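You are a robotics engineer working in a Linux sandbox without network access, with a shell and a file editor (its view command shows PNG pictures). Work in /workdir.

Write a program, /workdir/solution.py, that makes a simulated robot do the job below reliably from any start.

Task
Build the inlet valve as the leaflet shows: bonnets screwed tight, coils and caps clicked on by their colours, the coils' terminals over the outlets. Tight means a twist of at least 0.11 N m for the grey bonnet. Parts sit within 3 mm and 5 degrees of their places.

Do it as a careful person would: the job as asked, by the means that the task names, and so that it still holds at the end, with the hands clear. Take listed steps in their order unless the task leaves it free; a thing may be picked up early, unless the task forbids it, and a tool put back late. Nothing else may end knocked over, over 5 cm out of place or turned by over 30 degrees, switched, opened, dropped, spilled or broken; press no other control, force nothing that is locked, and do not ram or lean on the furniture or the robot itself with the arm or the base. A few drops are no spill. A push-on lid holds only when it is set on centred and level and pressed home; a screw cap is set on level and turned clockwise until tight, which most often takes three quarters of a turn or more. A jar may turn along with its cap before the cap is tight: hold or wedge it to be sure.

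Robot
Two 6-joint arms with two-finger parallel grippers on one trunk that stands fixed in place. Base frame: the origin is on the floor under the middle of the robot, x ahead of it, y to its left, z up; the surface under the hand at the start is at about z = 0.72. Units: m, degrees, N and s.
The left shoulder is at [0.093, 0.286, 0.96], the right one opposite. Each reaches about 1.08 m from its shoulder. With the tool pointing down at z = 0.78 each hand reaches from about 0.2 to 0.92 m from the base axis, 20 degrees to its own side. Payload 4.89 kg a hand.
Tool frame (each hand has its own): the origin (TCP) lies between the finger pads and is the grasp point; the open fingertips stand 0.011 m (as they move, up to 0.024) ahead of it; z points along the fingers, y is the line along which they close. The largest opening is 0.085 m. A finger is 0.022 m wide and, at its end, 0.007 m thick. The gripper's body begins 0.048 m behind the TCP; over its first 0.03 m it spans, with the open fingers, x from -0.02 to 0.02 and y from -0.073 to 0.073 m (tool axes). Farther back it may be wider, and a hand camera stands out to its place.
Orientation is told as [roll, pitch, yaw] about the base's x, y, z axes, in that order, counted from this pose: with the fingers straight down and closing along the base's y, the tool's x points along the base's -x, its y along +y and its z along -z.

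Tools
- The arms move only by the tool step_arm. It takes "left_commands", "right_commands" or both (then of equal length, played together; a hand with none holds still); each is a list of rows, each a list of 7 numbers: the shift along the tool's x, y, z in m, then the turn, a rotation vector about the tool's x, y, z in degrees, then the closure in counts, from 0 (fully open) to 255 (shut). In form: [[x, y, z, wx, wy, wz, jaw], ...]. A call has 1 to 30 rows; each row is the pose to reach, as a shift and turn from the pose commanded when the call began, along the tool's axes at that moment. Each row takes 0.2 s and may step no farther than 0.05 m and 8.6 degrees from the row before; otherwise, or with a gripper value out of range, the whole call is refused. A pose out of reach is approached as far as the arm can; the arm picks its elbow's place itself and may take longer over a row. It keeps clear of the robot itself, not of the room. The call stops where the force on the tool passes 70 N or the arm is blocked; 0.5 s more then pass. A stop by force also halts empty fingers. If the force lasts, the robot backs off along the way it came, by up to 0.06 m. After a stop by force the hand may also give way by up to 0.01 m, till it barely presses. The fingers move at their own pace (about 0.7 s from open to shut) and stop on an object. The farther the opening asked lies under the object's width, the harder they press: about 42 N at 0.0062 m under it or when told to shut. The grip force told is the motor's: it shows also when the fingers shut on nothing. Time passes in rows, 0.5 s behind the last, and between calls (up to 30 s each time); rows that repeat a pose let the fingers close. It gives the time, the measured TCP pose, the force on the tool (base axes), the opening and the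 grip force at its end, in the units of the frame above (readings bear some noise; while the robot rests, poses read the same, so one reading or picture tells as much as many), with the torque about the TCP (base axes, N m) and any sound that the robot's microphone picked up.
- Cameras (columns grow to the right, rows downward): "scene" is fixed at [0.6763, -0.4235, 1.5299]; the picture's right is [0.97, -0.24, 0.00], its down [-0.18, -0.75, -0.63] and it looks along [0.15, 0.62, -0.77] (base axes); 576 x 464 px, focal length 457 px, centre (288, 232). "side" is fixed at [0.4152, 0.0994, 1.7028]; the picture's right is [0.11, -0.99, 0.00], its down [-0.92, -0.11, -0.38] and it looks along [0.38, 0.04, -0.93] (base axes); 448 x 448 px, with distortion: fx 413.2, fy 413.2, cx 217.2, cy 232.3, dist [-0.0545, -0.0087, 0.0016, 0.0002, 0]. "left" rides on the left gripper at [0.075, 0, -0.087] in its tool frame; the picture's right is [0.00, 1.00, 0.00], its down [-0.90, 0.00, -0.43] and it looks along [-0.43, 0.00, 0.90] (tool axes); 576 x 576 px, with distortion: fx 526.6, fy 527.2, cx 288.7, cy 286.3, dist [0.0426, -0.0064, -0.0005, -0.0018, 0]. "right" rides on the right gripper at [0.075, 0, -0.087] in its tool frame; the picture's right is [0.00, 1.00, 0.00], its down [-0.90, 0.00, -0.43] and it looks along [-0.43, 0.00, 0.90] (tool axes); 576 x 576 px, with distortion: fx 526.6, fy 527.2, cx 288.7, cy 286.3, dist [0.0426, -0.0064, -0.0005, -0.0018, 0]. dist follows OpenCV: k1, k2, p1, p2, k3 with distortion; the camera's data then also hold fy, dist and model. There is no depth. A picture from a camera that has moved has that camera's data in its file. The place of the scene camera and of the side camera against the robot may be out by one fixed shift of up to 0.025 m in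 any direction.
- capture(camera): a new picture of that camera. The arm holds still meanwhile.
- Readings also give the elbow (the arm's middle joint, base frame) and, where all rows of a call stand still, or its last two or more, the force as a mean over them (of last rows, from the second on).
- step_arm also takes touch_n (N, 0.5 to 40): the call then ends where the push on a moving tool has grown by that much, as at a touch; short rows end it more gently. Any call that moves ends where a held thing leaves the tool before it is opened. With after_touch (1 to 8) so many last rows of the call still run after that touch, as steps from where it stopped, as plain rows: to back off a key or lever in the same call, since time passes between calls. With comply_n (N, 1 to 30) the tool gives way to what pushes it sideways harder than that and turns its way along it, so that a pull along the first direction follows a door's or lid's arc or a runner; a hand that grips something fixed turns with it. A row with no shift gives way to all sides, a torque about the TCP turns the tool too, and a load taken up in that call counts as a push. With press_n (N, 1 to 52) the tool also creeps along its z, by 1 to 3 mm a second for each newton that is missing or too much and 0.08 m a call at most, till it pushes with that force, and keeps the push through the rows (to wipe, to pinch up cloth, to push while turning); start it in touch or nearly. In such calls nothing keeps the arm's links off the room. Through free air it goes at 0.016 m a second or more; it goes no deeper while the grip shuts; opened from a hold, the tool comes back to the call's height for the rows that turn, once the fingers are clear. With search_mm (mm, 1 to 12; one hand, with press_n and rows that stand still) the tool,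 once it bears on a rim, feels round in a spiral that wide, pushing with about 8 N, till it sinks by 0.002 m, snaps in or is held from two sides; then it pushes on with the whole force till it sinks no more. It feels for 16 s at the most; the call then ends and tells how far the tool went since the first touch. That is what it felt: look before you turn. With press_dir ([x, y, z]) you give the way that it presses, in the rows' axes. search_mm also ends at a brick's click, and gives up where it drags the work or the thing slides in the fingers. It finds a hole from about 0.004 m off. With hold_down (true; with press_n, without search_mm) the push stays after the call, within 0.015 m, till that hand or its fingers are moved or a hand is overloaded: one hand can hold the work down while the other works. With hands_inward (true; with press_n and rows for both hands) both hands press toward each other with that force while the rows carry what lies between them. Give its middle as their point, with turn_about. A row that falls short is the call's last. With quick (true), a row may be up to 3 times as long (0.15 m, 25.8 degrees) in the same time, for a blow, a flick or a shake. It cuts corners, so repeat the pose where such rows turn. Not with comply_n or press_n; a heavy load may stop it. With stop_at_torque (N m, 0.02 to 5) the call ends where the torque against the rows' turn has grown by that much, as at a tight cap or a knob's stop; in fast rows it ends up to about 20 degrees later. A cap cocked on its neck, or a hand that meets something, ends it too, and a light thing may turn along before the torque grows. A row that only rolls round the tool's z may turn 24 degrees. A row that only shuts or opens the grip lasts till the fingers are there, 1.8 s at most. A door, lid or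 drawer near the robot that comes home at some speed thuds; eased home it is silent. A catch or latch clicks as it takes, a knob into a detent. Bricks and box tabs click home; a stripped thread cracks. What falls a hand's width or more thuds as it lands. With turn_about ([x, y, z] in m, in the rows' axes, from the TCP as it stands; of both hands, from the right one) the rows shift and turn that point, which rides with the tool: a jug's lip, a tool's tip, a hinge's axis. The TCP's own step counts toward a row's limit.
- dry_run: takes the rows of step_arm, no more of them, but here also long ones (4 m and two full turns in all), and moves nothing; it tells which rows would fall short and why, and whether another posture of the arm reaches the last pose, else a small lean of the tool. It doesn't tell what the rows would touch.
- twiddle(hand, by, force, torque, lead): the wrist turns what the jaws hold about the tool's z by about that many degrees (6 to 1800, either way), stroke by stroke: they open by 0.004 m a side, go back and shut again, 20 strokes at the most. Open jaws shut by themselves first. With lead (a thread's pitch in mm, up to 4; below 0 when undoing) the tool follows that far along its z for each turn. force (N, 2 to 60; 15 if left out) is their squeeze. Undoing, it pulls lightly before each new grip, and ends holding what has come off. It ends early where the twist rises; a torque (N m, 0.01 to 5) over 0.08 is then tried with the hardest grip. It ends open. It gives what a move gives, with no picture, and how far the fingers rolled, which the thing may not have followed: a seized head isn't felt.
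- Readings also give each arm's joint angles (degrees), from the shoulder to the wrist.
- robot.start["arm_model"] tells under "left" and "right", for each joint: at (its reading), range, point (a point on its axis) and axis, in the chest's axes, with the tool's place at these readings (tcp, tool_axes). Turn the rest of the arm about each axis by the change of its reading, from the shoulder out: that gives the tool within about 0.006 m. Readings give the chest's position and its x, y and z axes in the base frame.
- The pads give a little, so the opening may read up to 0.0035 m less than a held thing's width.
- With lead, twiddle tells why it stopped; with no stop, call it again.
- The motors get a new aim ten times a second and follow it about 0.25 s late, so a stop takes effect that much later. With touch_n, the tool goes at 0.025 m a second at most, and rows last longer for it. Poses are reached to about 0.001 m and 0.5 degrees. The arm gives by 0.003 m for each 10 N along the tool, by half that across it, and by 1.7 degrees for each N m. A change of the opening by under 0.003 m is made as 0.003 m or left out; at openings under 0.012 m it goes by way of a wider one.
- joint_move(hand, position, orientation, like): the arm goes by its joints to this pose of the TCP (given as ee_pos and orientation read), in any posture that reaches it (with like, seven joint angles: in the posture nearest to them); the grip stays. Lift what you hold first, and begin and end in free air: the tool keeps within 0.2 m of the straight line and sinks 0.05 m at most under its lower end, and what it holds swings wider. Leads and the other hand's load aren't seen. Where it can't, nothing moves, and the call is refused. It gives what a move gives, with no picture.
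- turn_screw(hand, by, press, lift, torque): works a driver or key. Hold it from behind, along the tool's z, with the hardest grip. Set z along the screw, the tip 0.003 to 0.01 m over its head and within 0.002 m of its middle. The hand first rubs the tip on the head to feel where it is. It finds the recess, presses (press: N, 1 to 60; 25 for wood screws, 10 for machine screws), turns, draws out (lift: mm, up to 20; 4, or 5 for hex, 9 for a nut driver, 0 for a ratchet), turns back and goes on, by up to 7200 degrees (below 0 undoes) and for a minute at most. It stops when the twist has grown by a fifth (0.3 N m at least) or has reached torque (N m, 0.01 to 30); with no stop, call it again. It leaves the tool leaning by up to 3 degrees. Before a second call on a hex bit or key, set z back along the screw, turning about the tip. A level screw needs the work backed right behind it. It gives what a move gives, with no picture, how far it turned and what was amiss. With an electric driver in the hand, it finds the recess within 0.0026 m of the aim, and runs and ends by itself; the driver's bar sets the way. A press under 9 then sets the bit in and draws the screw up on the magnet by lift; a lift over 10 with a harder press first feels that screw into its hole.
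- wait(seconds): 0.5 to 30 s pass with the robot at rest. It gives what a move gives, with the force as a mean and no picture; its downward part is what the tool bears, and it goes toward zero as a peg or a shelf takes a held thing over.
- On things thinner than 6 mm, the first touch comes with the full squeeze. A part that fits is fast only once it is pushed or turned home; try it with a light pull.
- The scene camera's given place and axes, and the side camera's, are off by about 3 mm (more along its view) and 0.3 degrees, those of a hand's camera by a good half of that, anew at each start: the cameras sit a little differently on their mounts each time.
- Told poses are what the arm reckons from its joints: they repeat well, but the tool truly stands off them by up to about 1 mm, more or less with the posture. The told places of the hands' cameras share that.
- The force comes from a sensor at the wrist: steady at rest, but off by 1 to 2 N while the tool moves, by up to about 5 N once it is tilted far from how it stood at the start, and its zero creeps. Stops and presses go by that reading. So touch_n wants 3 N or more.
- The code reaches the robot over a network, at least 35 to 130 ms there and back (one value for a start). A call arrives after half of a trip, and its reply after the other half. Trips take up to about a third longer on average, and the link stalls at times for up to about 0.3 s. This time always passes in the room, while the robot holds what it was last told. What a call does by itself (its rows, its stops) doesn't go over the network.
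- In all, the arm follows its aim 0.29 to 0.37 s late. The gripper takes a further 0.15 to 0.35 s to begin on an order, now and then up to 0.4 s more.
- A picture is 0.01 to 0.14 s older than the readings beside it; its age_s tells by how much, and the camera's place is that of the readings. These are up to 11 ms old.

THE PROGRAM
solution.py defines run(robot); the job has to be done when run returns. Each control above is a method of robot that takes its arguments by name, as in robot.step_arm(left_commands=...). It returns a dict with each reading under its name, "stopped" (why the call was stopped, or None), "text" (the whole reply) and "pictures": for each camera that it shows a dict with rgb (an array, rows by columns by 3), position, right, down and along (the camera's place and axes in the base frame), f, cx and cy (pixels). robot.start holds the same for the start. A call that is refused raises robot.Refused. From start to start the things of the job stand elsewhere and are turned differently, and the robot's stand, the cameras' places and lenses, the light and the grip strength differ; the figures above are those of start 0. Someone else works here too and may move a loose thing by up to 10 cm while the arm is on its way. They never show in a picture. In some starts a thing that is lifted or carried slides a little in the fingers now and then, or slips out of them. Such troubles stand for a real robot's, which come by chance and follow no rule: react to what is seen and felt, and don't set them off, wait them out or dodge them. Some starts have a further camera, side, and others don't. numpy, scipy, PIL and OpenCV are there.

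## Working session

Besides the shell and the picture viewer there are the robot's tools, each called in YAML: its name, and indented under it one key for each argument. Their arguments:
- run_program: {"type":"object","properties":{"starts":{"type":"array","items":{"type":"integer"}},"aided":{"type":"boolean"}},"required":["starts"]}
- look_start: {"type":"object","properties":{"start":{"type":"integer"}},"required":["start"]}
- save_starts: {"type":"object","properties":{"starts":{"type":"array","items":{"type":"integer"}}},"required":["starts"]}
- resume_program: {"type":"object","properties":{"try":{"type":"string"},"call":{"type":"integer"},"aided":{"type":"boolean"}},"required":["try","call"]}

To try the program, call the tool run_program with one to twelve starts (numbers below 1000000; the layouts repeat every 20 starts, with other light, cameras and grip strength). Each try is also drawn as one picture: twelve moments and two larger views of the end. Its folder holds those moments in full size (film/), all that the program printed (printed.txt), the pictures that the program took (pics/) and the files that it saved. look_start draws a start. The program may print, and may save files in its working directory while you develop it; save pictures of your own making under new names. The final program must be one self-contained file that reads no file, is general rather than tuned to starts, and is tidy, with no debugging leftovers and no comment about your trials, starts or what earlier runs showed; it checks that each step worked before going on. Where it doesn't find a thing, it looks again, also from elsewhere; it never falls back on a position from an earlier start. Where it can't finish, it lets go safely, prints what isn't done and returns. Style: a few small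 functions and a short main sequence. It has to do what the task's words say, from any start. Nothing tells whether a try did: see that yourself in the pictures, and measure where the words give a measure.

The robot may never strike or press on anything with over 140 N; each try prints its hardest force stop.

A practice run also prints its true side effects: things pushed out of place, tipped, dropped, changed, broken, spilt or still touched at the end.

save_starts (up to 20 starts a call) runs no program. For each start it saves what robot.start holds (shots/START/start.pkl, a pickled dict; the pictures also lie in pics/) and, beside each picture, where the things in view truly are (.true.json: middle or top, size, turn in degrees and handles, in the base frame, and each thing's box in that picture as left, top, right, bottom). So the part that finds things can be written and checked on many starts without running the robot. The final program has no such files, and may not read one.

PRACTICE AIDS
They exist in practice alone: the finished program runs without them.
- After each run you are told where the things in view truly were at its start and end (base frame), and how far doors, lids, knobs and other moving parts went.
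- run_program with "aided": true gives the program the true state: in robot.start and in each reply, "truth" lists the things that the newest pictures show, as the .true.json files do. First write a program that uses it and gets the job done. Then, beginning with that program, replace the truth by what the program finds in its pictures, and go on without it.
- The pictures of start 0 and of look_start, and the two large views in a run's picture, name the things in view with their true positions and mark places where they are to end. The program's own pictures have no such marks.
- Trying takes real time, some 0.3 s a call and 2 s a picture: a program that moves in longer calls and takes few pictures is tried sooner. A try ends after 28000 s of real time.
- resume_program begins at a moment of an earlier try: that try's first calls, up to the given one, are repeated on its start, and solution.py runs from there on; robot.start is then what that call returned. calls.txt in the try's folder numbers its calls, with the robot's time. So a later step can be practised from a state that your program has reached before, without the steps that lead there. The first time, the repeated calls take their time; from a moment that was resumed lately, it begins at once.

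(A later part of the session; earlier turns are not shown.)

run_program:
  starts: [140,141,142,143,144,145,146,147,148,149,150,151]

```text
start 140: the program ran to its end; ended at 1291 s after 452 calls; force stops 0; side effects: none; picture: runs/025_start140/film.png
truly, at the start (base frame, m): black diaphragm middle [0.687, 0.236, 0.729], turned -155.0 degrees; steel plunger middle [0.554, 0.187, 0.735], turned 11.0 degrees; black diaphragm middle [0.69, 0.328, 0.729], turned 68.0 degrees; steel plunger middle [0.766, 0.419, 0.743], turned 2.0 degrees; black diaphragm middle [0.591, 0.361, 0.729], turned 114.0 degrees; steel plunger middle [0.746, 0.322, 0.743], turned 75.0 degrees; orange inlet strainer middle [0.739, -0.192, 0.741], turned 63.0 degrees; orange inlet strainer middle [0.669, -0.01, 0.733], turned 146.0 degrees; grey bonnet middle [0.925, 0.225, 0.742], turned -40.0 degrees; red coil middle [0.891, -0.182, 0.741], turned -90.0 degrees; grey bonnet middle [0.888, 0.312, 0.754], turned -90.0 degrees; yellow coil middle [0.946, -0.046, 0.741], turned -166.0 degrees; grey bonnet middle [0.838, 0.515, 0.734], turned -140.0 degrees; blue coil middle [0.891, -0.112, 0.741], turned -90.0 degrees; red inlet cap middle [0.735, -0.144, 0.742], turned 70.0 degrees; blue inlet cap middle [0.781, -0.037, 0.742], turned -80.0 degrees
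truly, at the end (base frame, m): black diaphragm middle [0.791, 0.099, 0.765], turned -51.0 degrees; steel plunger middle [0.791, 0.099, 0.78], turned -110.0 degrees; black diaphragm middle [0.791, 0.035, 0.765], turned -97.0 degrees; steel plunger middle [0.791, 0.035, 0.78], turned 92.0 degrees; black diaphragm middle [0.791, 0.164, 0.765], turned -155.0 degrees; steel plunger middle [0.791, 0.163, 0.78], turned -60.0 degrees; orange inlet strainer middle [0.843, 0.067, 0.767], turned 89.0 degrees; orange inlet strainer middle [0.843, 0.131, 0.767], turned 89.0 degrees; grey bonnet middle [0.791, 0.163, 0.782], turned 129.0 degrees; red coil middle [0.784, 0.163, 0.793], turned -90.0 degrees; grey bonnet middle [0.791, 0.099, 0.782], turned 140.0 degrees; yellow coil middle [0.784, 0.099, 0.793], turned -90.0 degrees; grey bonnet middle [0.791, 0.035, 0.782], turned -68.0 degrees; blue coil middle [0.784, 0.035, 0.793], turned -90.0 degrees; red inlet cap middle [0.843, 0.131, 0.772], turned 131.0 degrees; blue inlet cap middle [0.843, 0.067, 0.772], turned -20.0 degrees

start 141: the program ran to its end; ended at 1193 s after 419 calls; force stops 0; side effects: none; picture: runs/025_start141/film.png
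truly, at the start (base frame, m): black diaphragm middle [0.722, 0.028, 0.737], turned -166.0 degrees; steel plunger middle [0.526, -0.008, 0.735], turned -130.0 degrees; black diaphragm middle [0.632, 0.098, 0.729], turned 102.0 degrees; steel plunger middle [0.863, 0.222, 0.743], turned 142.0 degrees; black diaphragm middle [0.553, 0.228, 0.729], turned -97.0 degrees; steel plunger middle [0.79, 0.094, 0.743], turned -118.0 degrees; orange inlet strainer middle [0.709, -0.391, 0.741], turned 55.0 degrees; orange inlet strainer middle [0.614, -0.174, 0.733], turned 137.0 degrees; grey bonnet middle [0.881, -0.072, 0.742], turned -76.0 degrees; red coil middle [0.858, -0.412, 0.741], turned -147.0 degrees; grey bonnet middle [0.838, 0.112, 0.754], turned -90.0 degrees; yellow coil middle [0.841, -0.242, 0.741], turned -90.0 degrees; grey bonnet middle [0.801, 0.193, 0.742], turned -143.0 degrees; blue coil middle [0.841, -0.312, 0.741], turned -90.0 degrees; red inlet cap middle [0.512, -0.317, 0.734], turned -1.0 degrees; blue inlet cap middle [0.625, -0.282, 0.734], turned 49.0 degrees
truly, at the end (base frame, m): black diaphragm middle [0.741, -0.163, 0.765], turned -120.0 degrees; black diaphragm middle [0.741, -0.1, 0.765], turned -152.0 degrees; steel plunger middle [0.741, -0.163, 0.78], turned -128.0 degrees; black diaphragm middle [0.742, -0.036, 0.765], turned -6.0 degrees; steel plunger middle [0.742, -0.1, 0.78], turned 31.0 degrees; orange inlet strainer middle [0.793, -0.132, 0.767], turned -90.0 degrees; orange inlet strainer middle [0.794, -0.067, 0.767], turned 90.0 degrees; grey bonnet middle [0.741, -0.099, 0.782], turned -58.0 degrees; red coil middle [0.734, -0.035, 0.793], turned -90.0 degrees; grey bonnet middle [0.741, -0.163, 0.782], turned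 18.0 degrees; yellow coil middle [0.734, -0.099, 0.793], turned -90.0 degrees; grey bonnet middle [0.741, -0.035, 0.782], turned -59.0 degrees; blue coil middle [0.734, -0.163, 0.793], turned -90.0 degrees; red inlet cap middle [0.793, -0.067, 0.772], turned 133.0 degrees; blue inlet cap middle [0.793, -0.131, 0.772], turned -58.0 degrees; yellow t-shirt middle [0.816, -0.582, 0.752], its own corners (two of the hem, then the upper outer ends) [[0.82, -0.661, 0.721], [0.812, -0.589, 0.721], [0.914, -0.533, 0.721], [0.739, -0.637, 0.721]], the middle of its top edge [0.839, -0.498, 0.725], 20% lying open

start 142: the program ran to its end; ended at 1517 s after 549 calls; force stops 0; side effects: none; picture: runs/025_start142/film.png
truly, at the start (base frame, m): black diaphragm middle [0.703, 0.163, 0.73], turned -90.0 degrees; steel plunger middle [0.705, 0.03, 0.735], turned 60.0 degrees; black diaphragm middle [0.821, 0.28, 0.737], turned -81.0 degrees; steel plunger middle [0.777, 0.369, 0.735], turned -155.0 degrees; black diaphragm middle [0.784, 0.232, 0.737], turned -84.0 degrees; steel plunger middle [0.847, 0.365, 0.735], turned -43.0 degrees; orange inlet strainer middle [0.67, -0.055, 0.733], turned 64.0 degrees; orange inlet strainer middle [0.801, -0.278, 0.741], turned -164.0 degrees; grey bonnet middle [0.942, 0.077, 0.742], turned -40.0 degrees; red coil middle [0.891, -0.282, 0.741], turned -90.0 degrees; grey bonnet middle [0.888, 0.212, 0.754], turned -90.0 degrees; yellow coil middle [0.949, -0.12, 0.741], turned 140.0 degrees; grey bonnet middle [0.916, 0.287, 0.742], turned 149.0 degrees; blue coil middle [0.891, -0.212, 0.741], turned -90.0 degrees; red inlet cap middle [0.806, -0.217, 0.742], turned 154.0 degrees; blue inlet cap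 middle [0.696, -0.194, 0.736], turned 91.0 degrees
truly, at the end (base frame, m): black diaphragm middle [0.792, -0.064, 0.765], turned -116.0 degrees; steel plunger middle [0.791, 0.064, 0.78], turned -136.0 degrees; black diaphragm middle [0.791, 0.064, 0.765], turned -168.0 degrees; steel plunger middle [0.791, 0.0, 0.78], turned 54.0 degrees; black diaphragm middle [0.792, 0.0, 0.765], turned 6.0 degrees; orange inlet strainer middle [0.843, 0.032, 0.767], turned -90.0 degrees; orange inlet strainer middle [0.843, -0.031, 0.767], turned 90.0 degrees; grey bonnet middle [0.791, 0.001, 0.782], turned -57.0 degrees; red coil middle [0.784, 0.065, 0.793], turned -90.0 degrees; grey bonnet middle [0.791, 0.065, 0.782], turned 22.0 degrees; yellow coil middle [0.784, 0.001, 0.793], turned -90.0 degrees; grey bonnet middle [0.791, -0.063, 0.782], turned 169.0 degrees; blue coil middle [0.784, -0.063, 0.793], turned -89.0 degrees; red inlet cap middle [0.843, 0.033, 0.772], turned 50.0 degrees; blue inlet cap middle [0.843, -0.031, 0.772], turned -113.0 degrees
red coil: it slipped out

start 143: the program ran to its end; ended at 1422 s after 521 calls; force stops 0; side effects: none; picture: runs/025_start143/film.png
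truly, at the start (base frame, m): black diaphragm middle [0.767, 0.182, 0.737], turned -100.0 degrees; steel plunger middle [0.658, 0.171, 0.735], turned 23.0 degrees; black diaphragm middle [0.735, 0.242, 0.737], turned -99.0 degrees; steel plunger middle [0.838, 0.357, 0.743], turned -120.0 degrees; black diaphragm middle [0.612, 0.32, 0.729], turned -173.0 degrees; steel plunger middle [0.778, 0.469, 0.735], turned 35.0 degrees; orange inlet strainer middle [0.842, -0.23, 0.741], turned -97.0 degrees; orange inlet strainer middle [0.77, -0.177, 0.741], turned -35.0 degrees; grey bonnet middle [0.956, 0.19, 0.742], turned 154.0 degrees; red coil middle [0.891, -0.232, 0.741], turned -90.0 degrees; grey bonnet middle [0.888, 0.262, 0.754], turned -90.0 degrees; yellow coil middle [0.933, -0.059, 0.741], turned 28.0 degrees; grey bonnet middle [0.871, 0.435, 0.734], turned 7.0 degrees; blue coil middle [0.891, -0.162, 0.741], turned -90.0 degrees; red inlet cap middle [0.67, -0.135, 0.734], turned -102.0 degrees; blue inlet cap middle [0.668, -0.075, 0.734], turned 68.0 degrees
truly, at the end (base frame, m): black diaphragm middle [0.791, 0.05, 0.765], turned 119.0 degrees; black diaphragm middle [0.791, -0.014, 0.765], turned 113.0 degrees; steel plunger middle [0.791, 0.05, 0.78], turned 105.0 degrees; black diaphragm middle [0.791, 0.114, 0.765], turned 57.0 degrees; orange inlet strainer middle [0.843, 0.018, 0.767], turned -90.0 degrees; orange inlet strainer middle [0.843, 0.082, 0.767], turned -90.0 degrees; grey bonnet middle [0.791, 0.05, 0.782], turned -10.0 degrees; red coil middle [0.784, 0.114, 0.793], turned -89.0 degrees; grey bonnet middle [0.791, 0.114, 0.782], turned 139.0 degrees; yellow coil middle [0.784, 0.05, 0.793], turned -90.0 degrees; grey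 bonnet middle [0.791, -0.014, 0.782], turned -71.0 degrees; blue coil middle [0.784, -0.014, 0.793], turned -90.0 degrees; red inlet cap middle [0.843, 0.083, 0.772], turned -42.0 degrees; blue inlet cap middle [0.843, 0.019, 0.772], turned -53.0 degrees
red cap: it has moved

start 144: the program ran to its end; ended at 1532 s after 565 calls; force stops 0; side effects: none; picture: runs/025_start144/film.png
truly, at the start (base frame, m): black diaphragm middle [0.613, 0.213, 0.733], turned 47.0 degrees; steel plunger middle [0.658, 0.21, 0.743], turned -28.0 degrees; black diaphragm middle [0.722, 0.348, 0.737], turned -150.0 degrees; steel plunger middle [0.676, 0.423, 0.735], turned -7.0 degrees; black diaphragm middle [0.524, 0.293, 0.729], turned -93.0 degrees; steel plunger middle [0.541, 0.409, 0.735], turned 117.0 degrees; orange inlet strainer middle [0.708, -0.23, 0.741], turned -149.0 degrees; orange inlet strainer middle [0.63, -0.233, 0.741], turned 63.0 degrees; grey bonnet middle [0.854, 0.215, 0.742], turned 128.0 degrees; red coil middle [0.803, -0.231, 0.741], turned -57.0 degrees; grey bonnet middle [0.788, 0.262, 0.754], turned -90.0 degrees; yellow coil middle [0.864, -0.023, 0.741], turned 11.0 degrees; grey bonnet middle [0.825, 0.417, 0.734], turned 91.0 degrees; blue coil middle [0.791, -0.162, 0.741], turned -90.0 degrees; red inlet cap middle [0.658, -0.183, 0.742], turned -90.0 degrees; blue inlet cap middle [0.636, -0.122, 0.742], turned 29.0 degrees
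truly, at the end (base frame, m): black diaphragm middle [0.691, 0.051, 0.765], turned 57.0 degrees; steel plunger middle [0.692, 0.114, 0.78], turned 77.0 degrees; black diaphragm middle [0.691, -0.014, 0.765], turned -55.0 degrees; steel plunger middle [0.691, 0.051, 0.78], turned -168.0 degrees; orange inlet strainer middle [0.743, 0.083, 0.767], turned 90.0 degrees; orange inlet strainer middle [0.743, 0.018, 0.767], turned 90.0 degrees; grey bonnet middle [0.691, 0.051, 0.782], turned 152.0 degrees; red coil middle [0.684, 0.115, 0.793], turned -90.0 degrees; grey bonnet middle [0.691, 0.115, 0.782], turned 24.0 degrees; yellow coil middle [0.684, 0.051, 0.793], turned -90.0 degrees; grey bonnet middle [0.691, -0.013, 0.782], turned 137.0 degrees; blue coil middle [0.684, -0.013, 0.793], turned -90.0 degrees; red inlet cap middle [0.743, 0.083, 0.772], turned 30.0 degrees; blue inlet cap middle [0.743, 0.019, 0.773], turned -76.0 degrees; yellow t-shirt middle [0.766, -0.432, 0.752], its own corners (two of the hem, then the upper outer ends) [[0.77, -0.511, 0.721], [0.762, -0.439, 0.721], [0.864, -0.383, 0.721], [0.689, -0.487, 0.721]], the middle of its top edge [0.788, -0.348, 0.725], 20% lying open
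black diaphragm: it slipped out
black diaphragm: it slipped out

start 145: the program ran to its end; ended at 1413 s after 502 calls; force stops 0; side effects: none; picture: runs/025_start145/film.png
truly, at the start (base frame, m): black diaphragm middle [0.674, 0.089, 0.729], turned -179.0 degrees; steel plunger middle [0.814, 0.208, 0.743], turned -90.0 degrees; black diaphragm middle [0.704, 0.448, 0.729], turned 13.0 degrees; steel plunger middle [0.897, 0.418, 0.735], turned -70.0 degrees; black diaphragm middle [0.73, 0.351, 0.737], turned 88.0 degrees; steel plunger middle [0.855, 0.274, 0.743], turned 173.0 degrees; orange inlet strainer middle [0.681, 0.023, 0.733], turned 48.0 degrees; orange inlet strainer middle [0.805, -0.219, 0.741], turned 26.0 degrees; grey bonnet middle [0.959, 0.201, 0.742], turned 149.0 degrees; red coil middle [0.891, -0.232, 0.741], turned -90.0 degrees; grey bonnet middle [0.891, 0.332, 0.742], turned 73.0 degrees; yellow coil middle [0.932, -0.009, 0.741], turned -171.0 degrees; grey bonnet middle [0.79, 0.374, 0.741], turned -4.0 degrees; blue coil middle [0.934, -0.105, 0.741], turned 104.0 degrees; red inlet cap middle [0.741, -0.131, 0.742], turned 159.0 degrees; blue inlet cap middle [0.667, -0.048, 0.734], turned -10.0 degrees
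truly, at the end (base frame, m): black diaphragm middle [0.791, -0.014, 0.765], turned -69.0 degrees; steel plunger middle [0.791, -0.014, 0.78], turned 0.0 degrees; black diaphragm middle [0.791, 0.114, 0.765], turned 99.0 degrees; steel plunger middle [0.791, 0.051, 0.78], turned 20.0 degrees; black diaphragm middle [0.791, 0.05, 0.765], turned -74.0 degrees; steel plunger middle [0.791, 0.114, 0.78], turned -81.0 degrees; orange inlet strainer middle [0.843, 0.018, 0.767], turned -90.0 degrees; orange inlet strainer middle [0.843, 0.083, 0.767], turned -90.0 degrees; grey bonnet middle [0.791, 0.115, 0.782], turned 106.0 degrees; red coil middle [0.784, 0.115, 0.793], turned -90.0 degrees; grey bonnet middle [0.791, -0.013, 0.782], turned -127.0 degrees; yellow coil middle [0.784, 0.051, 0.793], turned -90.0 degrees; grey bonnet middle [0.791, 0.051, 0.782], turned 112.0 degrees; blue coil middle [0.784, -0.013, 0.793], turned -89.0 degrees; red inlet cap middle [0.843, 0.083, 0.772], turned -141.0 degrees; blue inlet cap middle [0.843, 0.019, 0.772], turned -129.0 degrees

start 146: the program ran to its end; ended at 1311 s after 492 calls; force stops 0; side effects: none; picture: runs/025_start146/film.png
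truly, at the start (base frame, m): black diaphragm middle [0.587, 0.08, 0.729], turned -123.0 degrees; steel plunger middle [0.551, 0.001, 0.735], turned -123.0 degrees; black diaphragm middle [0.562, 0.196, 0.729], turned -71.0 degrees; steel plunger middle [0.63, 0.242, 0.743], turned 78.0 degrees; black diaphragm middle [0.717, 0.249, 0.737], turned 150.0 degrees; steel plunger middle [0.742, 0.19, 0.743], turned 102.0 degrees; orange inlet strainer middle [0.581, -0.193, 0.733], turned -73.0 degrees; orange inlet strainer middle [0.749, -0.39, 0.733], turned 154.0 degrees; grey bonnet middle [0.838, 0.113, 0.742], turned -40.0 degrees; red coil middle [0.791, -0.332, 0.741], turned -90.0 degrees; grey bonnet middle [0.799, 0.242, 0.742], turned 39.0 degrees; yellow coil middle [0.855, -0.203, 0.741], turned 26.0 degrees; grey bonnet middle [0.7, 0.309, 0.734], turned -83.0 degrees; blue coil middle [0.791, -0.262, 0.741], turned -90.0 degrees; red inlet cap middle [0.691, -0.275, 0.742], turned -94.0 degrees; blue inlet cap middle [0.64, -0.216, 0.742], turned -7.0 degrees
truly, at the end (base frame, m): black diaphragm middle [0.69, -0.051, 0.765], turned -18.0 degrees; black diaphragm middle [0.691, -0.115, 0.765], turned -178.0 degrees; black diaphragm middle [0.69, 0.013, 0.765], turned -120.0 degrees; orange inlet strainer middle [0.742, -0.018, 0.767], turned -90.0 degrees; orange inlet strainer middle [0.743, -0.083, 0.767], turned 90.0 degrees; grey bonnet middle [0.69, 0.013, 0.782], turned -56.0 degrees; red coil middle [0.683, 0.013, 0.793], turned -90.0 degrees; grey bonnet middle [0.691, -0.115, 0.782], turned 66.0 degrees; yellow coil middle [0.684, -0.051, 0.793], turned -89.0 degrees; grey bonnet middle [0.691, -0.051, 0.782], turned -30.0 degrees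; blue coil middle [0.684, -0.115, 0.793], turned -90.0 degrees; red inlet cap middle [0.742, -0.018, 0.772], turned 45.0 degrees; blue inlet cap middle [0.743, -0.082, 0.772], turned -111.0 degrees; yellow t-shirt middle [0.766, -0.532, 0.752], its own corners (two of the hem, then the upper outer ends) [[0.77, -0.611, 0.721], [0.762, -0.539, 0.721], [0.864, -0.483, 0.721], [0.689, -0.587, 0.721]], the middle of its top edge [0.788, -0.448, 0.725], 20% lying open
black diaphragm: it does not sit right

start 147: the program ran to its end; ended at 1206 s after 433 calls; force stops 0; side effects: none; picture: runs/025_start147/film.png
truly, at the start (base frame, m): black diaphragm middle [0.664, 0.04, 0.729], turned -65.0 degrees; steel plunger middle [0.766, 0.12, 0.743], turned 55.0 degrees; black diaphragm middle [0.569, 0.216, 0.729], turned 16.0 degrees; steel plunger middle [0.712, 0.261, 0.735], turned 130.0 degrees; black diaphragm middle [0.745, 0.202, 0.737], turned -48.0 degrees; steel plunger middle [0.815, 0.388, 0.735], turned 88.0 degrees; orange inlet strainer middle [0.762, -0.323, 0.741], turned 90.0 degrees; orange inlet strainer middle [0.679, -0.006, 0.733], turned -144.0 degrees; grey bonnet middle [0.882, 0.14, 0.754], turned -90.0 degrees; red coil middle [0.88, -0.343, 0.738], turned 72.0 degrees; grey bonnet middle [0.888, 0.212, 0.754], turned -90.0 degrees; yellow coil middle [0.937, -0.1, 0.741], turned 167.0 degrees; grey bonnet middle [0.851, 0.317, 0.742], turned 89.0 degrees; blue coil middle [0.891, -0.212, 0.741], turned -90.0 degrees; red inlet cap middle [0.808, -0.321, 0.742], turned -142.0 degrees; blue inlet cap middle [0.741, -0.164, 0.742], turned -5.0 degrees
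truly, at the end (base frame, m): black diaphragm middle [0.791, 0.063, 0.765], turned 68.0 degrees; steel plunger middle [0.791, -0.001, 0.78], turned -66.0 degrees; black diaphragm middle [0.79, -0.065, 0.765], turned -93.0 degrees; steel plunger middle [0.791, 0.063, 0.78], turned -4.0 degrees; black diaphragm middle [0.791, -0.001, 0.765], turned 54.0 degrees; orange inlet strainer middle [0.843, -0.033, 0.767], turned -90.0 degrees; orange inlet strainer middle [0.843, 0.031, 0.767], turned 90.0 degrees; grey bonnet middle [0.791, 0.064, 0.782], turned -123.0 degrees; red coil middle [0.784, 0.064, 0.793], turned -90.0 degrees; grey bonnet middle [0.791, 0.0, 0.782], turned 124.0 degrees; yellow coil middle [0.784, 0.0, 0.793], turned -90.0 degrees; grey bonnet middle [0.791, -0.064, 0.782], turned -130.0 degrees; blue coil middle [0.784, -0.064, 0.793], turned -90.0 degrees; red inlet cap middle [0.843, 0.031, 0.772], turned -7.0 degrees; blue inlet cap middle [0.843, -0.033, 0.772], turned 115.0 degrees

start 148: the program ran to its end; ended at 1256 s after 447 calls; force stops 0; side effects: none; picture: runs/025_start148/film.png
truly, at the start (base frame, m): black diaphragm middle [0.69, 0.046, 0.729], turned -68.0 degrees; steel plunger middle [0.787, 0.021, 0.743], turned 5.0 degrees; black diaphragm middle [0.796, 0.248, 0.73], turned 8.0 degrees; steel plunger middle [0.669, 0.114, 0.735], turned 140.0 degrees; black diaphragm middle [0.783, 0.306, 0.729], turned -19.0 degrees; steel plunger middle [0.609, 0.218, 0.735], turned 11.0 degrees; orange inlet strainer middle [0.748, -0.393, 0.741], turned -60.0 degrees; orange inlet strainer middle [0.668, -0.097, 0.733], turned 27.0 degrees; grey bonnet middle [0.947, -0.017, 0.742], turned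 177.0 degrees; red coil middle [0.891, -0.382, 0.741], turned -90.0 degrees; grey bonnet middle [0.888, 0.112, 0.754], turned -90.0 degrees; yellow coil middle [0.929, -0.187, 0.741], turned 78.0 degrees; grey bonnet middle [0.854, 0.23, 0.738], turned -177.0 degrees; blue coil middle [0.958, -0.319, 0.741], turned 68.0 degrees; red inlet cap middle [0.709, -0.341, 0.738], turned -95.0 degrees; blue inlet cap middle [0.771, -0.237, 0.742], turned 27.0 degrees
truly, at the end (base frame, m): black diaphragm middle [0.792, -0.036, 0.765], turned 52.0 degrees; steel plunger middle [0.792, -0.164, 0.78], turned 5.0 degrees; black diaphragm middle [0.791, -0.164, 0.765], turned -110.0 degrees; steel plunger middle [0.792, -0.036, 0.78], turned 5.0 degrees; black diaphragm middle [0.791, -0.1, 0.765], turned -16.0 degrees; steel plunger middle [0.792, -0.1, 0.78], turned 100.0 degrees; orange inlet strainer middle [0.843, -0.068, 0.767], turned -90.0 degrees; orange inlet strainer middle [0.843, -0.132, 0.767], turned -89.0 degrees; grey bonnet middle [0.791, -0.1, 0.782], turned -22.0 degrees; red coil middle [0.784, -0.036, 0.793], turned -90.0 degrees; grey bonnet middle [0.791, -0.036, 0.782], turned 158.0 degrees; yellow coil middle [0.784, -0.1, 0.793], turned -90.0 degrees; grey bonnet middle [0.791, -0.164, 0.782], turned -53.0 degrees; blue coil middle [0.784, -0.164, 0.793], turned -90.0 degrees; red inlet cap middle [0.843, -0.068, 0.772], turned 84.0 degrees; blue inlet cap middle [0.843, -0.132, 0.772], turned 148.0 degrees
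black diaphragm: it has moved

start 149: the program ran to its end; ended at 1194 s after 450 calls; force stops 0; side effects: none; picture: runs/025_start149/film.png
truly, at the start (base frame, m): black diaphragm middle [0.662, 0.08, 0.737], turned 37.0 degrees; steel plunger middle [0.714, 0.108, 0.743], turned -90.0 degrees; black diaphragm middle [0.746, 0.249, 0.737], turned 70.0 degrees; steel plunger middle [0.626, 0.286, 0.735], turned -159.0 degrees; black diaphragm middle [0.803, 0.211, 0.737], turned 73.0 degrees; steel plunger middle [0.669, 0.255, 0.743], turned -153.0 degrees; orange inlet strainer middle [0.557, -0.243, 0.733], turned -69.0 degrees; orange inlet strainer middle [0.572, -0.178, 0.733], turned 171.0 degrees; grey bonnet middle [0.871, 0.135, 0.742], turned 110.0 degrees; red coil middle [0.791, -0.332, 0.741], turned -90.0 degrees; grey bonnet middle [0.788, 0.162, 0.754], turned -90.0 degrees; yellow coil middle [0.857, -0.111, 0.741], turned 57.0 degrees; grey bonnet middle [0.728, 0.351, 0.734], turned -170.0 degrees; blue coil middle [0.823, -0.269, 0.741], turned 103.0 degrees; red inlet cap middle [0.695, -0.316, 0.742], turned 116.0 degrees; blue inlet cap middle [0.678, -0.199, 0.742], turned -124.0 degrees
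truly, at the end (base frame, m): black diaphragm middle [0.69, -0.114, 0.765], turned 74.0 degrees; steel plunger middle [0.69, -0.114, 0.78], turned 50.0 degrees; black diaphragm middle [0.691, -0.05, 0.765], turned 162.0 degrees; steel plunger middle [0.691, -0.05, 0.78], turned -64.0 degrees; orange inlet strainer middle [0.743, -0.082, 0.767], turned -91.0 degrees; orange inlet strainer middle [0.743, -0.018, 0.767], turned 89.0 degrees; grey bonnet middle [0.691, -0.05, 0.782], turned 5.0 degrees; red coil middle [0.684, 0.014, 0.793], turned -91.0 degrees; grey bonnet middle [0.691, 0.014, 0.782], turned 141.0 degrees; yellow coil middle [0.684, -0.05, 0.793], turned -91.0 degrees; grey bonnet middle [0.69, -0.114, 0.782], turned -168.0 degrees; blue coil middle [0.683, -0.114, 0.793], turned -91.0 degrees; red inlet cap middle [0.743, -0.018, 0.772], turned -80.0 degrees; blue inlet cap middle [0.742, -0.082, 0.772], turned 11.0 degrees; yellow t-shirt middle [0.766, -0.532, 0.752], its own corners (two of the hem, then the upper outer ends) [[0.77, -0.611, 0.721], [0.762, -0.539, 0.721], [0.864, -0.483, 0.721], [0.689, -0.587, 0.721]], the middle of its top edge [0.788, -0.448, 0.725], 20% lying open
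blue coil: it slipped out

start 150: the program ran to its end; ended at 1293 s after 452 calls; force stops 0; side effects: none; picture: runs/025_start150/film.png
truly, at the start (base frame, m): black diaphragm middle [0.632, 0.084, 0.729], turned -7.0 degrees; steel plunger middle [0.764, 0.208, 0.743], turned -90.0 degrees; black diaphragm middle [0.592, 0.387, 0.729], turned -96.0 degrees; steel plunger middle [0.728, 0.3, 0.743], turned 165.0 degrees; black diaphragm middle [0.687, 0.371, 0.737], turned -144.0 degrees; steel plunger middle [0.628, 0.292, 0.735], turned 29.0 degrees; orange inlet strainer middle [0.653, -0.248, 0.729], turned -88.0 degrees; orange inlet strainer middle [0.627, -0.073, 0.733], turned -57.0 degrees; grey bonnet middle [0.9, 0.202, 0.742], turned -65.0 degrees; red coil middle [0.841, -0.232, 0.741], turned -90.0 degrees; grey bonnet middle [0.838, 0.262, 0.754], turned -90.0 degrees; yellow coil middle [0.904, -0.074, 0.741], turned 159.0 degrees; grey bonnet middle [0.826, 0.352, 0.742], turned 115.0 degrees; blue coil middle [0.841, -0.162, 0.741], turned -90.0 degrees; red inlet cap middle [0.782, -0.211, 0.742], turned 177.0 degrees; blue inlet cap middle [0.693, -0.102, 0.742], turned -128.0 degrees
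truly, at the end (base frame, m): black diaphragm middle [0.741, -0.014, 0.765], turned 97.0 degrees; steel plunger middle [0.741, -0.014, 0.78], turned -1.0 degrees; black diaphragm middle [0.741, 0.115, 0.765], turned -11.0 degrees; steel plunger middle [0.741, 0.115, 0.78], turned -76.0 degrees; black diaphragm middle [0.741, 0.05, 0.765], turned -68.0 degrees; steel plunger middle [0.741, 0.051, 0.78], turned 135.0 degrees; orange inlet strainer middle [0.793, 0.019, 0.767], turned -90.0 degrees; orange inlet strainer middle [0.792, 0.083, 0.767], turned -90.0 degrees; grey bonnet middle [0.741, 0.051, 0.782], turned -172.0 degrees; red coil middle [0.734, 0.115, 0.793], turned -91.0 degrees; grey bonnet middle [0.741, 0.115, 0.782], turned 21.0 degrees; yellow coil middle [0.734, 0.051, 0.793], turned -90.0 degrees; grey bonnet middle [0.741, -0.013, 0.782], turned 164.0 degrees; blue coil middle [0.734, -0.013, 0.793], turned -91.0 degrees; red inlet cap middle [0.793, 0.083, 0.772], turned 56.0 degrees; blue inlet cap middle [0.793, 0.019, 0.772], turned 96.0 degrees

start 151: the program ran to its end; ended at 1531 s after 568 calls; force stops 0; side effects: none; picture: runs/025_start151/film.png
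truly, at the start (base frame, m): black diaphragm middle [0.714, 0.107, 0.734], turned -104.0 degrees; steel plunger middle [0.664, 0.095, 0.735], turned -64.0 degrees; black diaphragm middle [0.773, 0.258, 0.737], turned 91.0 degrees; steel plunger middle [0.663, 0.142, 0.735], turned -173.0 degrees; black diaphragm middle [0.846, 0.342, 0.729], turned 29.0 degrees; steel plunger middle [0.74, 0.159, 0.743], turned -132.0 degrees; orange inlet strainer middle [0.82, -0.376, 0.741], turned -128.0 degrees; orange inlet strainer middle [0.904, -0.408, 0.733], turned -57.0 degrees; grey bonnet middle [0.945, 0.088, 0.742], turned -118.0 degrees; red coil middle [0.891, -0.332, 0.741], turned -90.0 degrees; grey bonnet middle [0.888, 0.162, 0.754], turned -90.0 degrees; yellow coil middle [0.924, -0.075, 0.741], turned -97.0 degrees; grey bonnet middle [0.781, 0.327, 0.734], turned 29.0 degrees; blue coil middle [0.891, -0.262, 0.741], turned -90.0 degrees; red inlet cap middle [0.794, -0.302, 0.742], turned 58.0 degrees; blue inlet cap middle [0.706, -0.209, 0.738], turned 29.0 degrees
truly, at the end (base frame, m): black diaphragm middle [0.79, -0.113, 0.765], turned -101.0 degrees; steel plunger middle [0.791, 0.014, 0.78], turned 11.0 degrees; black diaphragm middle [0.791, 0.014, 0.765], turned -159.0 degrees; steel plunger middle [0.791, -0.05, 0.78], turned 53.0 degrees; black diaphragm middle [0.791, -0.05, 0.765], turned -119.0 degrees; steel plunger middle [0.79, -0.113, 0.78], turned 57.0 degrees; orange inlet strainer middle [0.842, -0.082, 0.767], turned 90.0 degrees; orange inlet strainer middle [0.843, -0.018, 0.767], turned -90.0 degrees; grey bonnet middle [0.79, -0.05, 0.782], turned -56.0 degrees; red coil middle [0.784, 0.014, 0.793], turned -90.0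 degrees; grey bonnet middle [0.791, 0.014, 0.782], turned 161.0 degrees; yellow coil middle [0.783, -0.049, 0.793], turned -90.0 degrees; grey bonnet middle [0.79, -0.114, 0.782], turned 53.0 degrees; blue coil middle [0.783, -0.113, 0.793], turned -90.0 degrees; red inlet cap middle [0.843, -0.018, 0.772], turned -167.0 degrees; blue inlet cap middle [0.842, -0.082, 0.772], turned -138.0 degrees
steel plunger: it slipped out
red coil: it slipped out
```

```bash
cd /workdir && cmp solution.py dev/keep/solution_025.py && wc -l solution.py && ls runs | tail -15
```

```text
1309 solution.py
024_start112
024_start114
024_start117
025_start140
025_start141
025_start142
025_start143
025_start144
025_start145
025_start146
025_start147
025_start148
025_start149
025_start150
025_start151
```

```bash
cd /workdir && sed -n 1,420p solution.py
```

```text
"""Builds the inlet valve: diaphragms, plungers, bonnets, strainers, caps, coils.

Lengths are in mm, angles in degrees, poses are 4 x 4 matrices in the base frame. Things are
found by fitting simple solid models to the hand cameras' pictures. A part that lies, leans or
is out of reach is first stood up on a free spot. Parts that are only laid in are checked by
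sight, bonnets by their twist, caps and coils by their click.
"""
from collections import Counter
from contextlib import suppress
from dataclasses import dataclass, replace
from functools import cached_property, lru_cache
from itertools import product

import cv2
import numpy as np
from numpy.linalg import inv, norm
from scipy.spatial.transform import Rotation


# ---------------------------------------------------------------- geometry

def pose(shift=(0, 0, 0), turn=(0, 0, 0)):
    result = np.eye(4)
    result[:3, :3] = Rotation.from_rotvec(turn, degrees=True).as_matrix()
    result[:3, 3] = shift
    return result


def shift(x=0, y=0, z=0):
    return pose((x, y, z))


def turn(x=0, y=0, z=0):
    return pose(turn=(x, y, z))


def turned_about(point, turn):
    return pose(point, turn) @ shift(*-point)


def turn_of(frame):
    return Rotation.from_matrix(frame[..., :3, :3]).as_rotvec(degrees=True)


def tilt_of(frame):
    return np.degrees(np.arccos(np.clip(frame[..., 2, 2], -1, 1)))


def heading(frame):
    return np.degrees(np.arctan2(frame[1, 0] - frame[0, 1], frame[0, 0] + frame[1, 1]))


def apply(frame, points):
    return np.asarray(points) @ frame[:3, :3].T + frame[:3, 3]


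def unit(vectors):
    return vectors / np.maximum(norm(vectors, axis=-1, keepdims=True), 1e-9)


def grid(xs, ys, zs=(0,)):
    return np.stack(np.meshgrid(xs, ys, zs), -1).reshape(-1, 3).astype(float)


def box(hx, hy, z0, z1, x=0, y=0, tinted=True):
    return x, y, (z0 + z1) / 2, hx, hy, (z1 - z0) / 2, False, tinted


def drum(r, z0, z1, x=0, y=0, tinted=True):
    return x, y, (z0 + z1) / 2, r, r, (z1 - z0) / 2, True, tinted


def ring(r, z, x=0, y=0):
    return drum(r, z, z, x, y)


class Shape:
    """A union of upright boxes and drums. Those without height are only marks on a face."""

    def __init__(self, *solids, step=2.5, hidden_by=None):
        table = np.array(solids, float)
        self.step, self.hidden_by = step, hidden_by or self
        self.mid, self.half = table[:, :3], table[:, 3:6]
        self.round, self.tinted = table[:, 6] > 0, table[:, 7] > 0
        self.height = (self.mid + self.half)[:, 2].max()
        self.centre = np.array([0, 0, self.height / 2])

    def ticks(self, half):
        count = int(np.ceil(2 * half / self.step))
        return (2 * np.arange(count)[:, None] + 1 - count) * half / max(count, 1)

    @cached_property
    def creases(self):
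        """Points along all sharp edges, each followed by its edge's direction."""
        found = []
        for mid, half, is_round in zip(self.mid, self.half, self.round):
            if is_round:
                a = np.linspace(0, 2 * np.pi, max(16, int(6 * half[0] / self.step)), endpoint=False)
                out, along = np.c_[np.cos(a), np.sin(a), 0 * a], np.c_[-np.sin(a), np.cos(a), 0 * a]
                found += [np.c_[mid + (0, 0, z) + half[0] * out, along] for z in {-half[2], half[2]}]
                continue
            for along in np.eye(3):
                ticks = self.ticks(half @ along)
                for corner in np.unique(grid(*[(-1, 1)] * 3) * half * (1 - along), axis=0):
                    found.append(np.c_[mid + corner + ticks * along, 0 * ticks + along])
        return np.vstack(found)

    @cached_property
    def radius(self):
        return norm(self.creases[:, :3] - self.centre, axis=1).max()

    def resting(self, turned):
        """Its pose when it rests on the level z = 0, turned so, with its middle over the origin."""
        frame = turned @ shift(*-self.centre)
        return shift(z=-apply(frame, self.creases[:, :3])[:, 2].min()) @ frame

    def edges(self, eye):
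        """The creases and the drums' flanks that are in sight from a point."""
        found, up = [self.creases], np.array([0, 0, 1])
        for mid, half in zip(self.mid[self.round], self.half[self.round]):
            x, y, _ = eye - mid
            spread, ticks = np.arccos(half[0] / max(np.hypot(x, y), half[0])), self.ticks(half[2])
            ticks = ticks[::int(norm(eye - mid) / max(np.hypot(x, y), 1) / 2) + 1]
            for a in np.arctan2(y, x) + np.array([-spread, spread]):
                flank = mid + half[0] * np.array([np.cos(a), np.sin(a), 0])
                found.append(np.c_[flank + ticks * up, 0 * ticks + up])
        found = np.vstack(found)
        return found[self.hidden_by.cast(eye, found[:, :3]).min(0) >= 1]

    def cast(self, eye, points):
        """For each solid: the share of the way from the eye to each point at which it is met."""
        start, half = (eye - self.mid).T[..., None], self.half.T[..., None] - 0.25
        way = (points - eye).T[:, None] + 1e-9
        near, far = (-start / way - half / abs(way)).max(0), (-start / way + half / abs(way)).min(0)
        a, b = (way[:2] ** 2).sum(0), (way * start)[:2].sum(0)
        root = np.sqrt(np.maximum(b * b - a * ((start[:2] ** 2).sum(0) - half[0] ** 2), 0))
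        root[~self.round] = np.inf
        near, far = np.maximum(near, (-b - root) / a), np.minimum(far, (-b + root) / a)
        return np.where((near < far) & (far > 0), near, np.inf)

    def distance(self, points):
        """How far points are outside the shape (inside: below 0)."""
        nearest = np.inf
        for mid, half, is_round in zip(self.mid, self.half, self.round):
            if half[2] > 0:
                x, y, z = (abs(points[..., i] - mid[i]) for i in range(3))
                side = np.hypot(x, y) - half[0] if is_round else np.maximum(x - half[0], y - half[1])
                nearest = np.minimum(nearest, np.maximum(side, z - half[2]))
        return nearest


# ---------------------------------------------------------------- the things

# The valve's frame: its origin is on the table under the middle seat, the outlets point to -x.
TABLE_Z, MAT_TOP, PLATE_TOP, BLOCK_TOP = 720, 7.7, 10.5, 35.5
SEATS = {'red': (0, 64), 'yellow': (0, 0), 'blue': (0, -64)}
INLETS = {'red': (52, 32), 'blue': (52, -32)}
VALVE = Shape(
    box(19.6, 86, PLATE_TOP, BLOCK_TOP), box(18, 48, PLATE_TOP, 28, 38),
    *[drum(16, BLOCK_TOP, 43.5, *at) for at in SEATS.values()],
    *[box(9, 6, 15, 27, -28, y) for _, y in SEATS.values()],
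    *[drum(16, PLATE_TOP, 38, *at) for at in INLETS.values()],
    *[drum(13.4, 38, 47.6, *at) for at in INLETS.values()])
VALVE_MARKS = Shape(
    *[box(7.4, 22, 10.6, 10.6, -46.4, y) for _, y in SEATS.values()],
    *[ring(6.9, 10.6, 52, y) for y in (-66, 66)],
    *[ring(r, z, *at) for at in SEATS.values() for r, z in ((2.8, 35.7), (16, 43.5))],
    *[ring(r, z, *at) for at in INLETS.values() for r, z in ((9.85, 46.4), (13.4, 47.6))],
    hidden_by=VALVE)
MAT, PLATE = box(158, 327, 0, MAT_TOP, 88), box(62.5, 100, 0, PLATE_TOP, 9)
FIXTURE = Shape(
    MAT, PLATE, *[box(62.5, 4, PLATE_TOP, 17, 9, y) for y in (-96, 96)],
    *[box(6, 18, 8, 15, x) for x in (-61, 79)], *[box(25, 6, 8, 15, 9, y) for y in (-107, 107)],
    *[drum(10, 8, 19, 24, y) for y in (158, 208, 258)])
TABLE = Shape(box(395, 620, -40, -1, 70))
SIDE_BENCHES = Shape(*[box(400, 300, 0, 190, 455, y) for y in (-920, 920)])
RAG = Shape(drum(98, 0, 22, 90, -485), drum(70, 0, 38, 90, -490))
LEAFLET_STAND = Shape(*[box(60, 220, 0, 70 + 66 * i, 322 + 44 * i) for i in range(4)])
STAGING = grid(range(-250, -100, 40), range(-300, 301, 60))


@dataclass(eq=False)
class Kind:
    name: str
    shape: Shape
    lying: float            # how far it is tipped when it lies on its side
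    period: int             # the turn about its axis after which it looks alike; 0 if round
    holds: list             # where the pads can take it; the first is the one to fit it by
    seat: float             # the height of its foot once fitted
    entry: float            # the height at which its foot first meets what it goes in or on
    slack: float            # how far above its seat it may come to rest once it has entered
    push: float             # N to enter it with
    squeeze: float = 10     # the jaws are driven this far under its width
    ends: tuple = (0, 0, 0)     # if it looks much the same turned over: the axis whose ends tell which way it is


def hold(height, width, spin=0, tip=0):
    """A frame on a part's axis along whose y the jaws shut, and the part's width there."""
    return shift(z=height) @ turn(z=spin) @ turn(x=tip), width


DIAPHRAGM = Kind(
    'diaphragm', Shape(drum(12, 1, 4), drum(10.8, 0, 1), drum(8.5, 4, 19), ring(6.3, 19), step=2),
    105, 0, [hold(16, 17), hold(12, 17), hold(2.5, 24)], seat=BLOCK_TOP, entry=43.5, slack=1.6, push=4, squeeze=4.5)
PLUNGER = Kind(
    'plunger', Shape(drum(5, 1.2, 28.8), drum(3.8, 0, 30), step=1.5),
    90, 0, [hold(24, 10), hold(18, 10), hold(15, 30, 0, 90)], seat=45, entry=54.5, slack=4, push=6)
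BONNET = Kind(
    'bonnet', Shape(drum(19.2, 0, 11), drum(12.7, 11, 23), drum(8.2, 23, 50.5), drum(6.7, 50.5, 52),
                    ring(17.5, 0)),
    105, 0, [hold(40, 16.4), hold(45, 16.4), hold(6, 38)], seat=BLOCK_TOP, entry=75, slack=13, push=8)
STRAINER = Kind(
    'strainer', Shape(drum(9.4, 0.5, 9, tinted=False), drum(9.5, 9, 13), box(2, 6.5, 13, 27), step=1.8),
    90, 180, [hold(22, 4, 90), *[hold(*at, spin) for at in ((22, 13.5), (8, 19)) for spin in range(0, 180, 15)]],
    seat=34, entry=47.6, slack=5, push=20)
CAP = Kind(
    'cap', Shape(drum(16.6, 0, 26.3), ring(15.7, 27.7), ring(13.6, 2), hidden_by=Shape(drum(16.6, 1.9, 26.3))),
    90, 0, [hold(20, 33.3), hold(13, 33.3)], seat=38, entry=61, slack=7, push=12, ends=(0, 0, 1))
COIL = Kind(
    'coil', Shape(box(17, 18, 0, 27), ring(8.5, 27), ring(8.5, 0), box(11, 18.9, 1.4, 25.6, tinted=False),
                  box(3, 9.9, 9, 21.5, -20, tinted=False),
                  *[box(4, 0.7, 12.7, 18.1, -27, y, tinted=False) for y in (-5, 5)], step=3),
    90, 360, [hold(19, 37.6), hold(12, 37.6), hold(13.5, 27, -90, 90), hold(26, 34, 90), hold(4, 34, 90)],
    seat=58.5, entry=87.5, slack=8, push=12, ends=(1, 0, 0))
LAID_IN, CLICKED_ON = (DIAPHRAGM, PLUNGER, STRAINER), (CAP, COIL)


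@dataclass(eq=False)
class Part:
    kind: Kind
    colour: str
    pose: np.ndarray
    score: float = 0

    @property
    def middle(self):
        return apply(self.pose, self.kind.shape.centre)

    @property
    def name(self):
        return f'{self.colour} {self.kind.name}'


LEAFLET = [Part(kind, colour or own_colour, shift(*at, kind.seat))
           for kind, colour, places in [(DIAPHRAGM, 'black', SEATS), (PLUNGER, 'steel', SEATS),
                                        (BONNET, 'grey', SEATS), (STRAINER, 'orange', INLETS),
                                        (CAP, None, INLETS), (COIL, None, SEATS)]
           for own_colour, at in places.items()]

# The hand, in the tool's frame.
DOWN = turn(y=180)
EYE = np.array([75, 0, -87, 1])
PARKED_HAND = Shape(drum(130, -150, 30), drum(240, -450, -150))
WIDE_OPEN = 85
TRAVEL_Z = TABLE_Z + 160


def lean_of(tools):
    return 180 - tilt_of(tools)


def tip_depth(opening):
    return np.interp(opening, [18, 32, 45, 65, 85], [24.1, 23.3, 21.6, 17.6, 11])


@lru_cache
def fingers(opening):
    tip, inner = tip_depth(opening), opening / 2
    steps = [(11, 7, 0, 6), (11, 13, 6, 36), (16, 34, 36, 62), (19, 66 - inner, 50, 110)]
    return Shape(*[box(hx, thick / 2, tip - end, tip - begin, y=side * (inner + thick / 2))
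                   for hx, thick, begin, end in steps for side in (-1, 1)])


@lru_cache
def hand_balls(opening):
    """Balls (x, y, z, radius) that cover the hand; on the fingers they are mere points."""
    tip, inner = tip_depth(opening), opening / 2
    balls = [(x, inner + y, tip - back, 0) for x in (-11, -4, 4, 11) for back in (0, 6, 14, 22, 30)
             for y in (0, 13 if back else 7)]
    balls += [(0, inner + 8, tip - 46, 18), (0, inner + 24, tip - 54, 19), (0, 54, -70, 26)]
    balls += [(x, -y, z, radius) for x, y, z, radius in balls]
    balls += [(81, 0, -100, 25), (-44, 10, -96, 21), (-44, -10, -96, 21)]
    return np.array(balls + [(0, 0, z, 48) for z in (-95, -150, -210, -275)], float)


# ---------------------------------------------------------------- seeing

HUES = {'red': (0, 12, 0.3), 'orange': (22, 8, 0.56), 'yellow': (49, 11, 0.5), 'blue': (220, 14, 0.33),
        'green': (175, 30, 0.25)}       # the hue, its leeway, the least saturation


def ramp(values, zero, one):
    return np.clip((values - zero) / (one - zero), 0, 1)


def blur(image, sigma):
    return cv2.GaussianBlur(image, (0, 0), sigma)


def sample(image, pixels):
    return cv2.remap(image, np.float32(pixels), None, cv2.INTER_LINEAR, borderMode=cv2.BORDER_REPLICATE)


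class View:
    """An undistorted picture, its camera's place, and how far off known things block the sight."""

    def __init__(self, picture, mount=np.eye(4), white=(1, 1, 1)):
        self.lens = np.array([[picture['f'], 0, picture['cx']],
                              [0, picture.get('fy', picture['f']), picture['cy']], [0, 0, 1]])
        width, height = self.size = picture['rgb'].shape[1::-1]
        bend = np.array(picture.get('dist', np.zeros(5)), float)
        pixels, _ = cv2.initUndistortRectifyMap(self.lens, bend, None, self.lens, self.size, cv2.CV_32FC2)
        self.rgb = blur(sample(np.float32(picture['rgb']), pixels), 0.7)
        self.told = pose(1000 * np.array(picture['position']))
        self.told[:3, :3] = np.c_[picture['right'], picture['down'], picture['along']]
        self.depth = np.pad(np.full((height // 3 - 6, width // 3 - 6), np.inf), 3)
        self.mount, self.white, self.tints = mount, white, {}

    @property
    def pose(self):
        return self.told @ self.mount

    @property
    def eye(self):
        return self.pose[:3, 3]

    def project(self, points):
        seen = (points - self.eye) @ self.pose[:3, :3] @ self.lens.T
        return seen[..., :2] / np.maximum(seen[..., 2:], 1)

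    def rays(self, pixels):
        return np.c_[pixels, np.ones(len(pixels))] @ inv(self.lens).T @ self.pose[:3, :3].T

    def hide(self, things):
        """Notes that these (shape, pose) pairs hide what is behind them."""
        points = self.eye + self.rays(3 * np.argwhere(self.depth >= 0)[:, ::-1] + 1)
        for shape, frame in things:
            depth = shape.cast(apply(inv(frame), self.eye), apply(inv(frame), points)).min(0)
            self.depth = np.minimum(self.depth, depth.reshape(self.depth.shape).clip(0))
        return self

    def shows(self, points):
        column, row = np.clip(self.project(points), 0, np.subtract(self.size, 4)).astype(int).T // 3
        return abs((points - self.eye) @ self.pose[:3, 2]) < self.depth[row, column]

    def edges(self, shape, frame):
        """A shape's edge points in sight, their pixels, their normals, and the share that is shown."""
        edges = shape.edges(apply(inv(frame), self.eye))
        shown = self.shows(apply(frame, edges[:, :3]))
        points, along = apply(frame, edges[shown, :3]), edges[shown, 3:] @ frame[:3, :3].T
        pixels = self.project(points)
        return points, pixels, unit(self.project(points + along) - pixels)[:, ::-1] * (1, -1), shown.mean()

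    @cached_property
    def tones(self):
        return np.log(self.rgb + 25)

    @cached_property
    def grain(self):
        """Where the picture has sharp edges: their direction at twice its angle."""
        dx, dy = (cv2.Scharr(self.tones, -1, *way, scale=1 / 32) for way in ((1, 0), (0, 1)))
        xx, xy, yy = (dx * dx).sum(2), (dx * dy).sum(2), (dy * dy).sum(2)
        floor = 0.03 ** 2 + 4 * np.median(xx + yy)
        scale = np.maximum(xx + yy, blur(xx + yy, 2)) + floor
        return np.dstack([xx - yy, 2 * xy]) / scale[..., None]

    @cached_property
    def coarse_grain(self):
        return blur(self.grain, 1.5)

    def tint(self, colour):
        """How well each pixel fits a colour, from 0 to 1."""
        if colour not in self.tints:
            rgb = self.rgb / np.float32(self.white) + 4
            hue, strength, light = cv2.split(cv2.cvtColor(rgb, cv2.COLOR_RGB2HSV))
            if colour == 'black':
                fit = ramp(light, 85, 55) * ramp(strength, 0.36, 0.24)
            elif colour == 'grey':
                fit = ramp(light, 30, 55) * ramp(strength, 0.3, 0.2) * ramp(rgb[..., 2] / rgb[..., 0], 0.89, 0.95)
            elif colour == 'steel':
                strength = cv2.cvtColor(rgb * np.float32([0.96, 1, 0.92]), cv2.COLOR_RGB2HSV)[..., 1]
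                fit = ramp(255 * strength / (cv2.medianBlur(np.uint8(255 * strength), 101) + 1.0), 0.88, 0.7)
            else:
                middle, width, least = HUES[colour]
                off = abs((hue - middle + 180) % 360 - 180)
                fit = ramp(off, width + 2, width - 2) * ramp(strength, least - 0.07, least + 0.07)
            self.tints[colour] = fit
        return self.tints[colour]

    def spots(self, colour, radius):
        """Where something of about that size has that colour."""
        size = radius * self.lens[0, 0] / (self.eye[2] - TABLE_Z)
        heat = blur(self.tint(colour), size / 2)
        peaks = (heat > 0.4) & (heat == cv2.dilate(heat, np.ones((int(2 * size),) * 2)))
        rays = self.rays(np.argwhere(peaks)[:, ::-1])
        spots = self.eye + rays * (TABLE_Z + 22 - self.eye[2]) / np.minimum(rays[:, 2:], -1e-3)
        return spots[self.shows(spots)]


def spread_of(shape, colour, frame, view):
    """Pixels on and round a shape, and whether each should show its colour."""
    ticks = np.linspace(-1.25, 1.25, 25) * shape.radius
    points = apply(frame, shape.centre) + grid(ticks, ticks) @ view.pose[:3, :3].T
    met = shape.cast(apply(inv(frame), view.eye), apply(inv(frame), points))
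    covered = np.isfinite(met).any(0)
    points[covered] = view.eye + (points[covered] - view.eye) * met.min(0)[covered, None]
    inside = covered & shape.tinted[met.argmin(0)]
    if colour == 'steel':       # it mirrors the bench, except on top
        covered = inside = covered & (points[:, 2] > points[covered, 2].max(initial=0) - 3)
    used = (cv2.dilate(np.uint8(covered).reshape(25, 25), np.ones((5, 5))).ravel() > 0) & view.shows(points)
    return view.project(points[used]), inside[used]


def match(shape, colour, frame, views, shifts=np.zeros((1, 3))):
    """How well edges and colour bear a pose out, up to 1, for each of some shifts of it."""
    total, weight, middle = np.zeros(len(shifts)), 0, apply(frame, shape.centre)
    for view in views:
        _, pixels, normals, shown = view.edges(shape, frame)
        if len(pixels) < 8:
            continue
```

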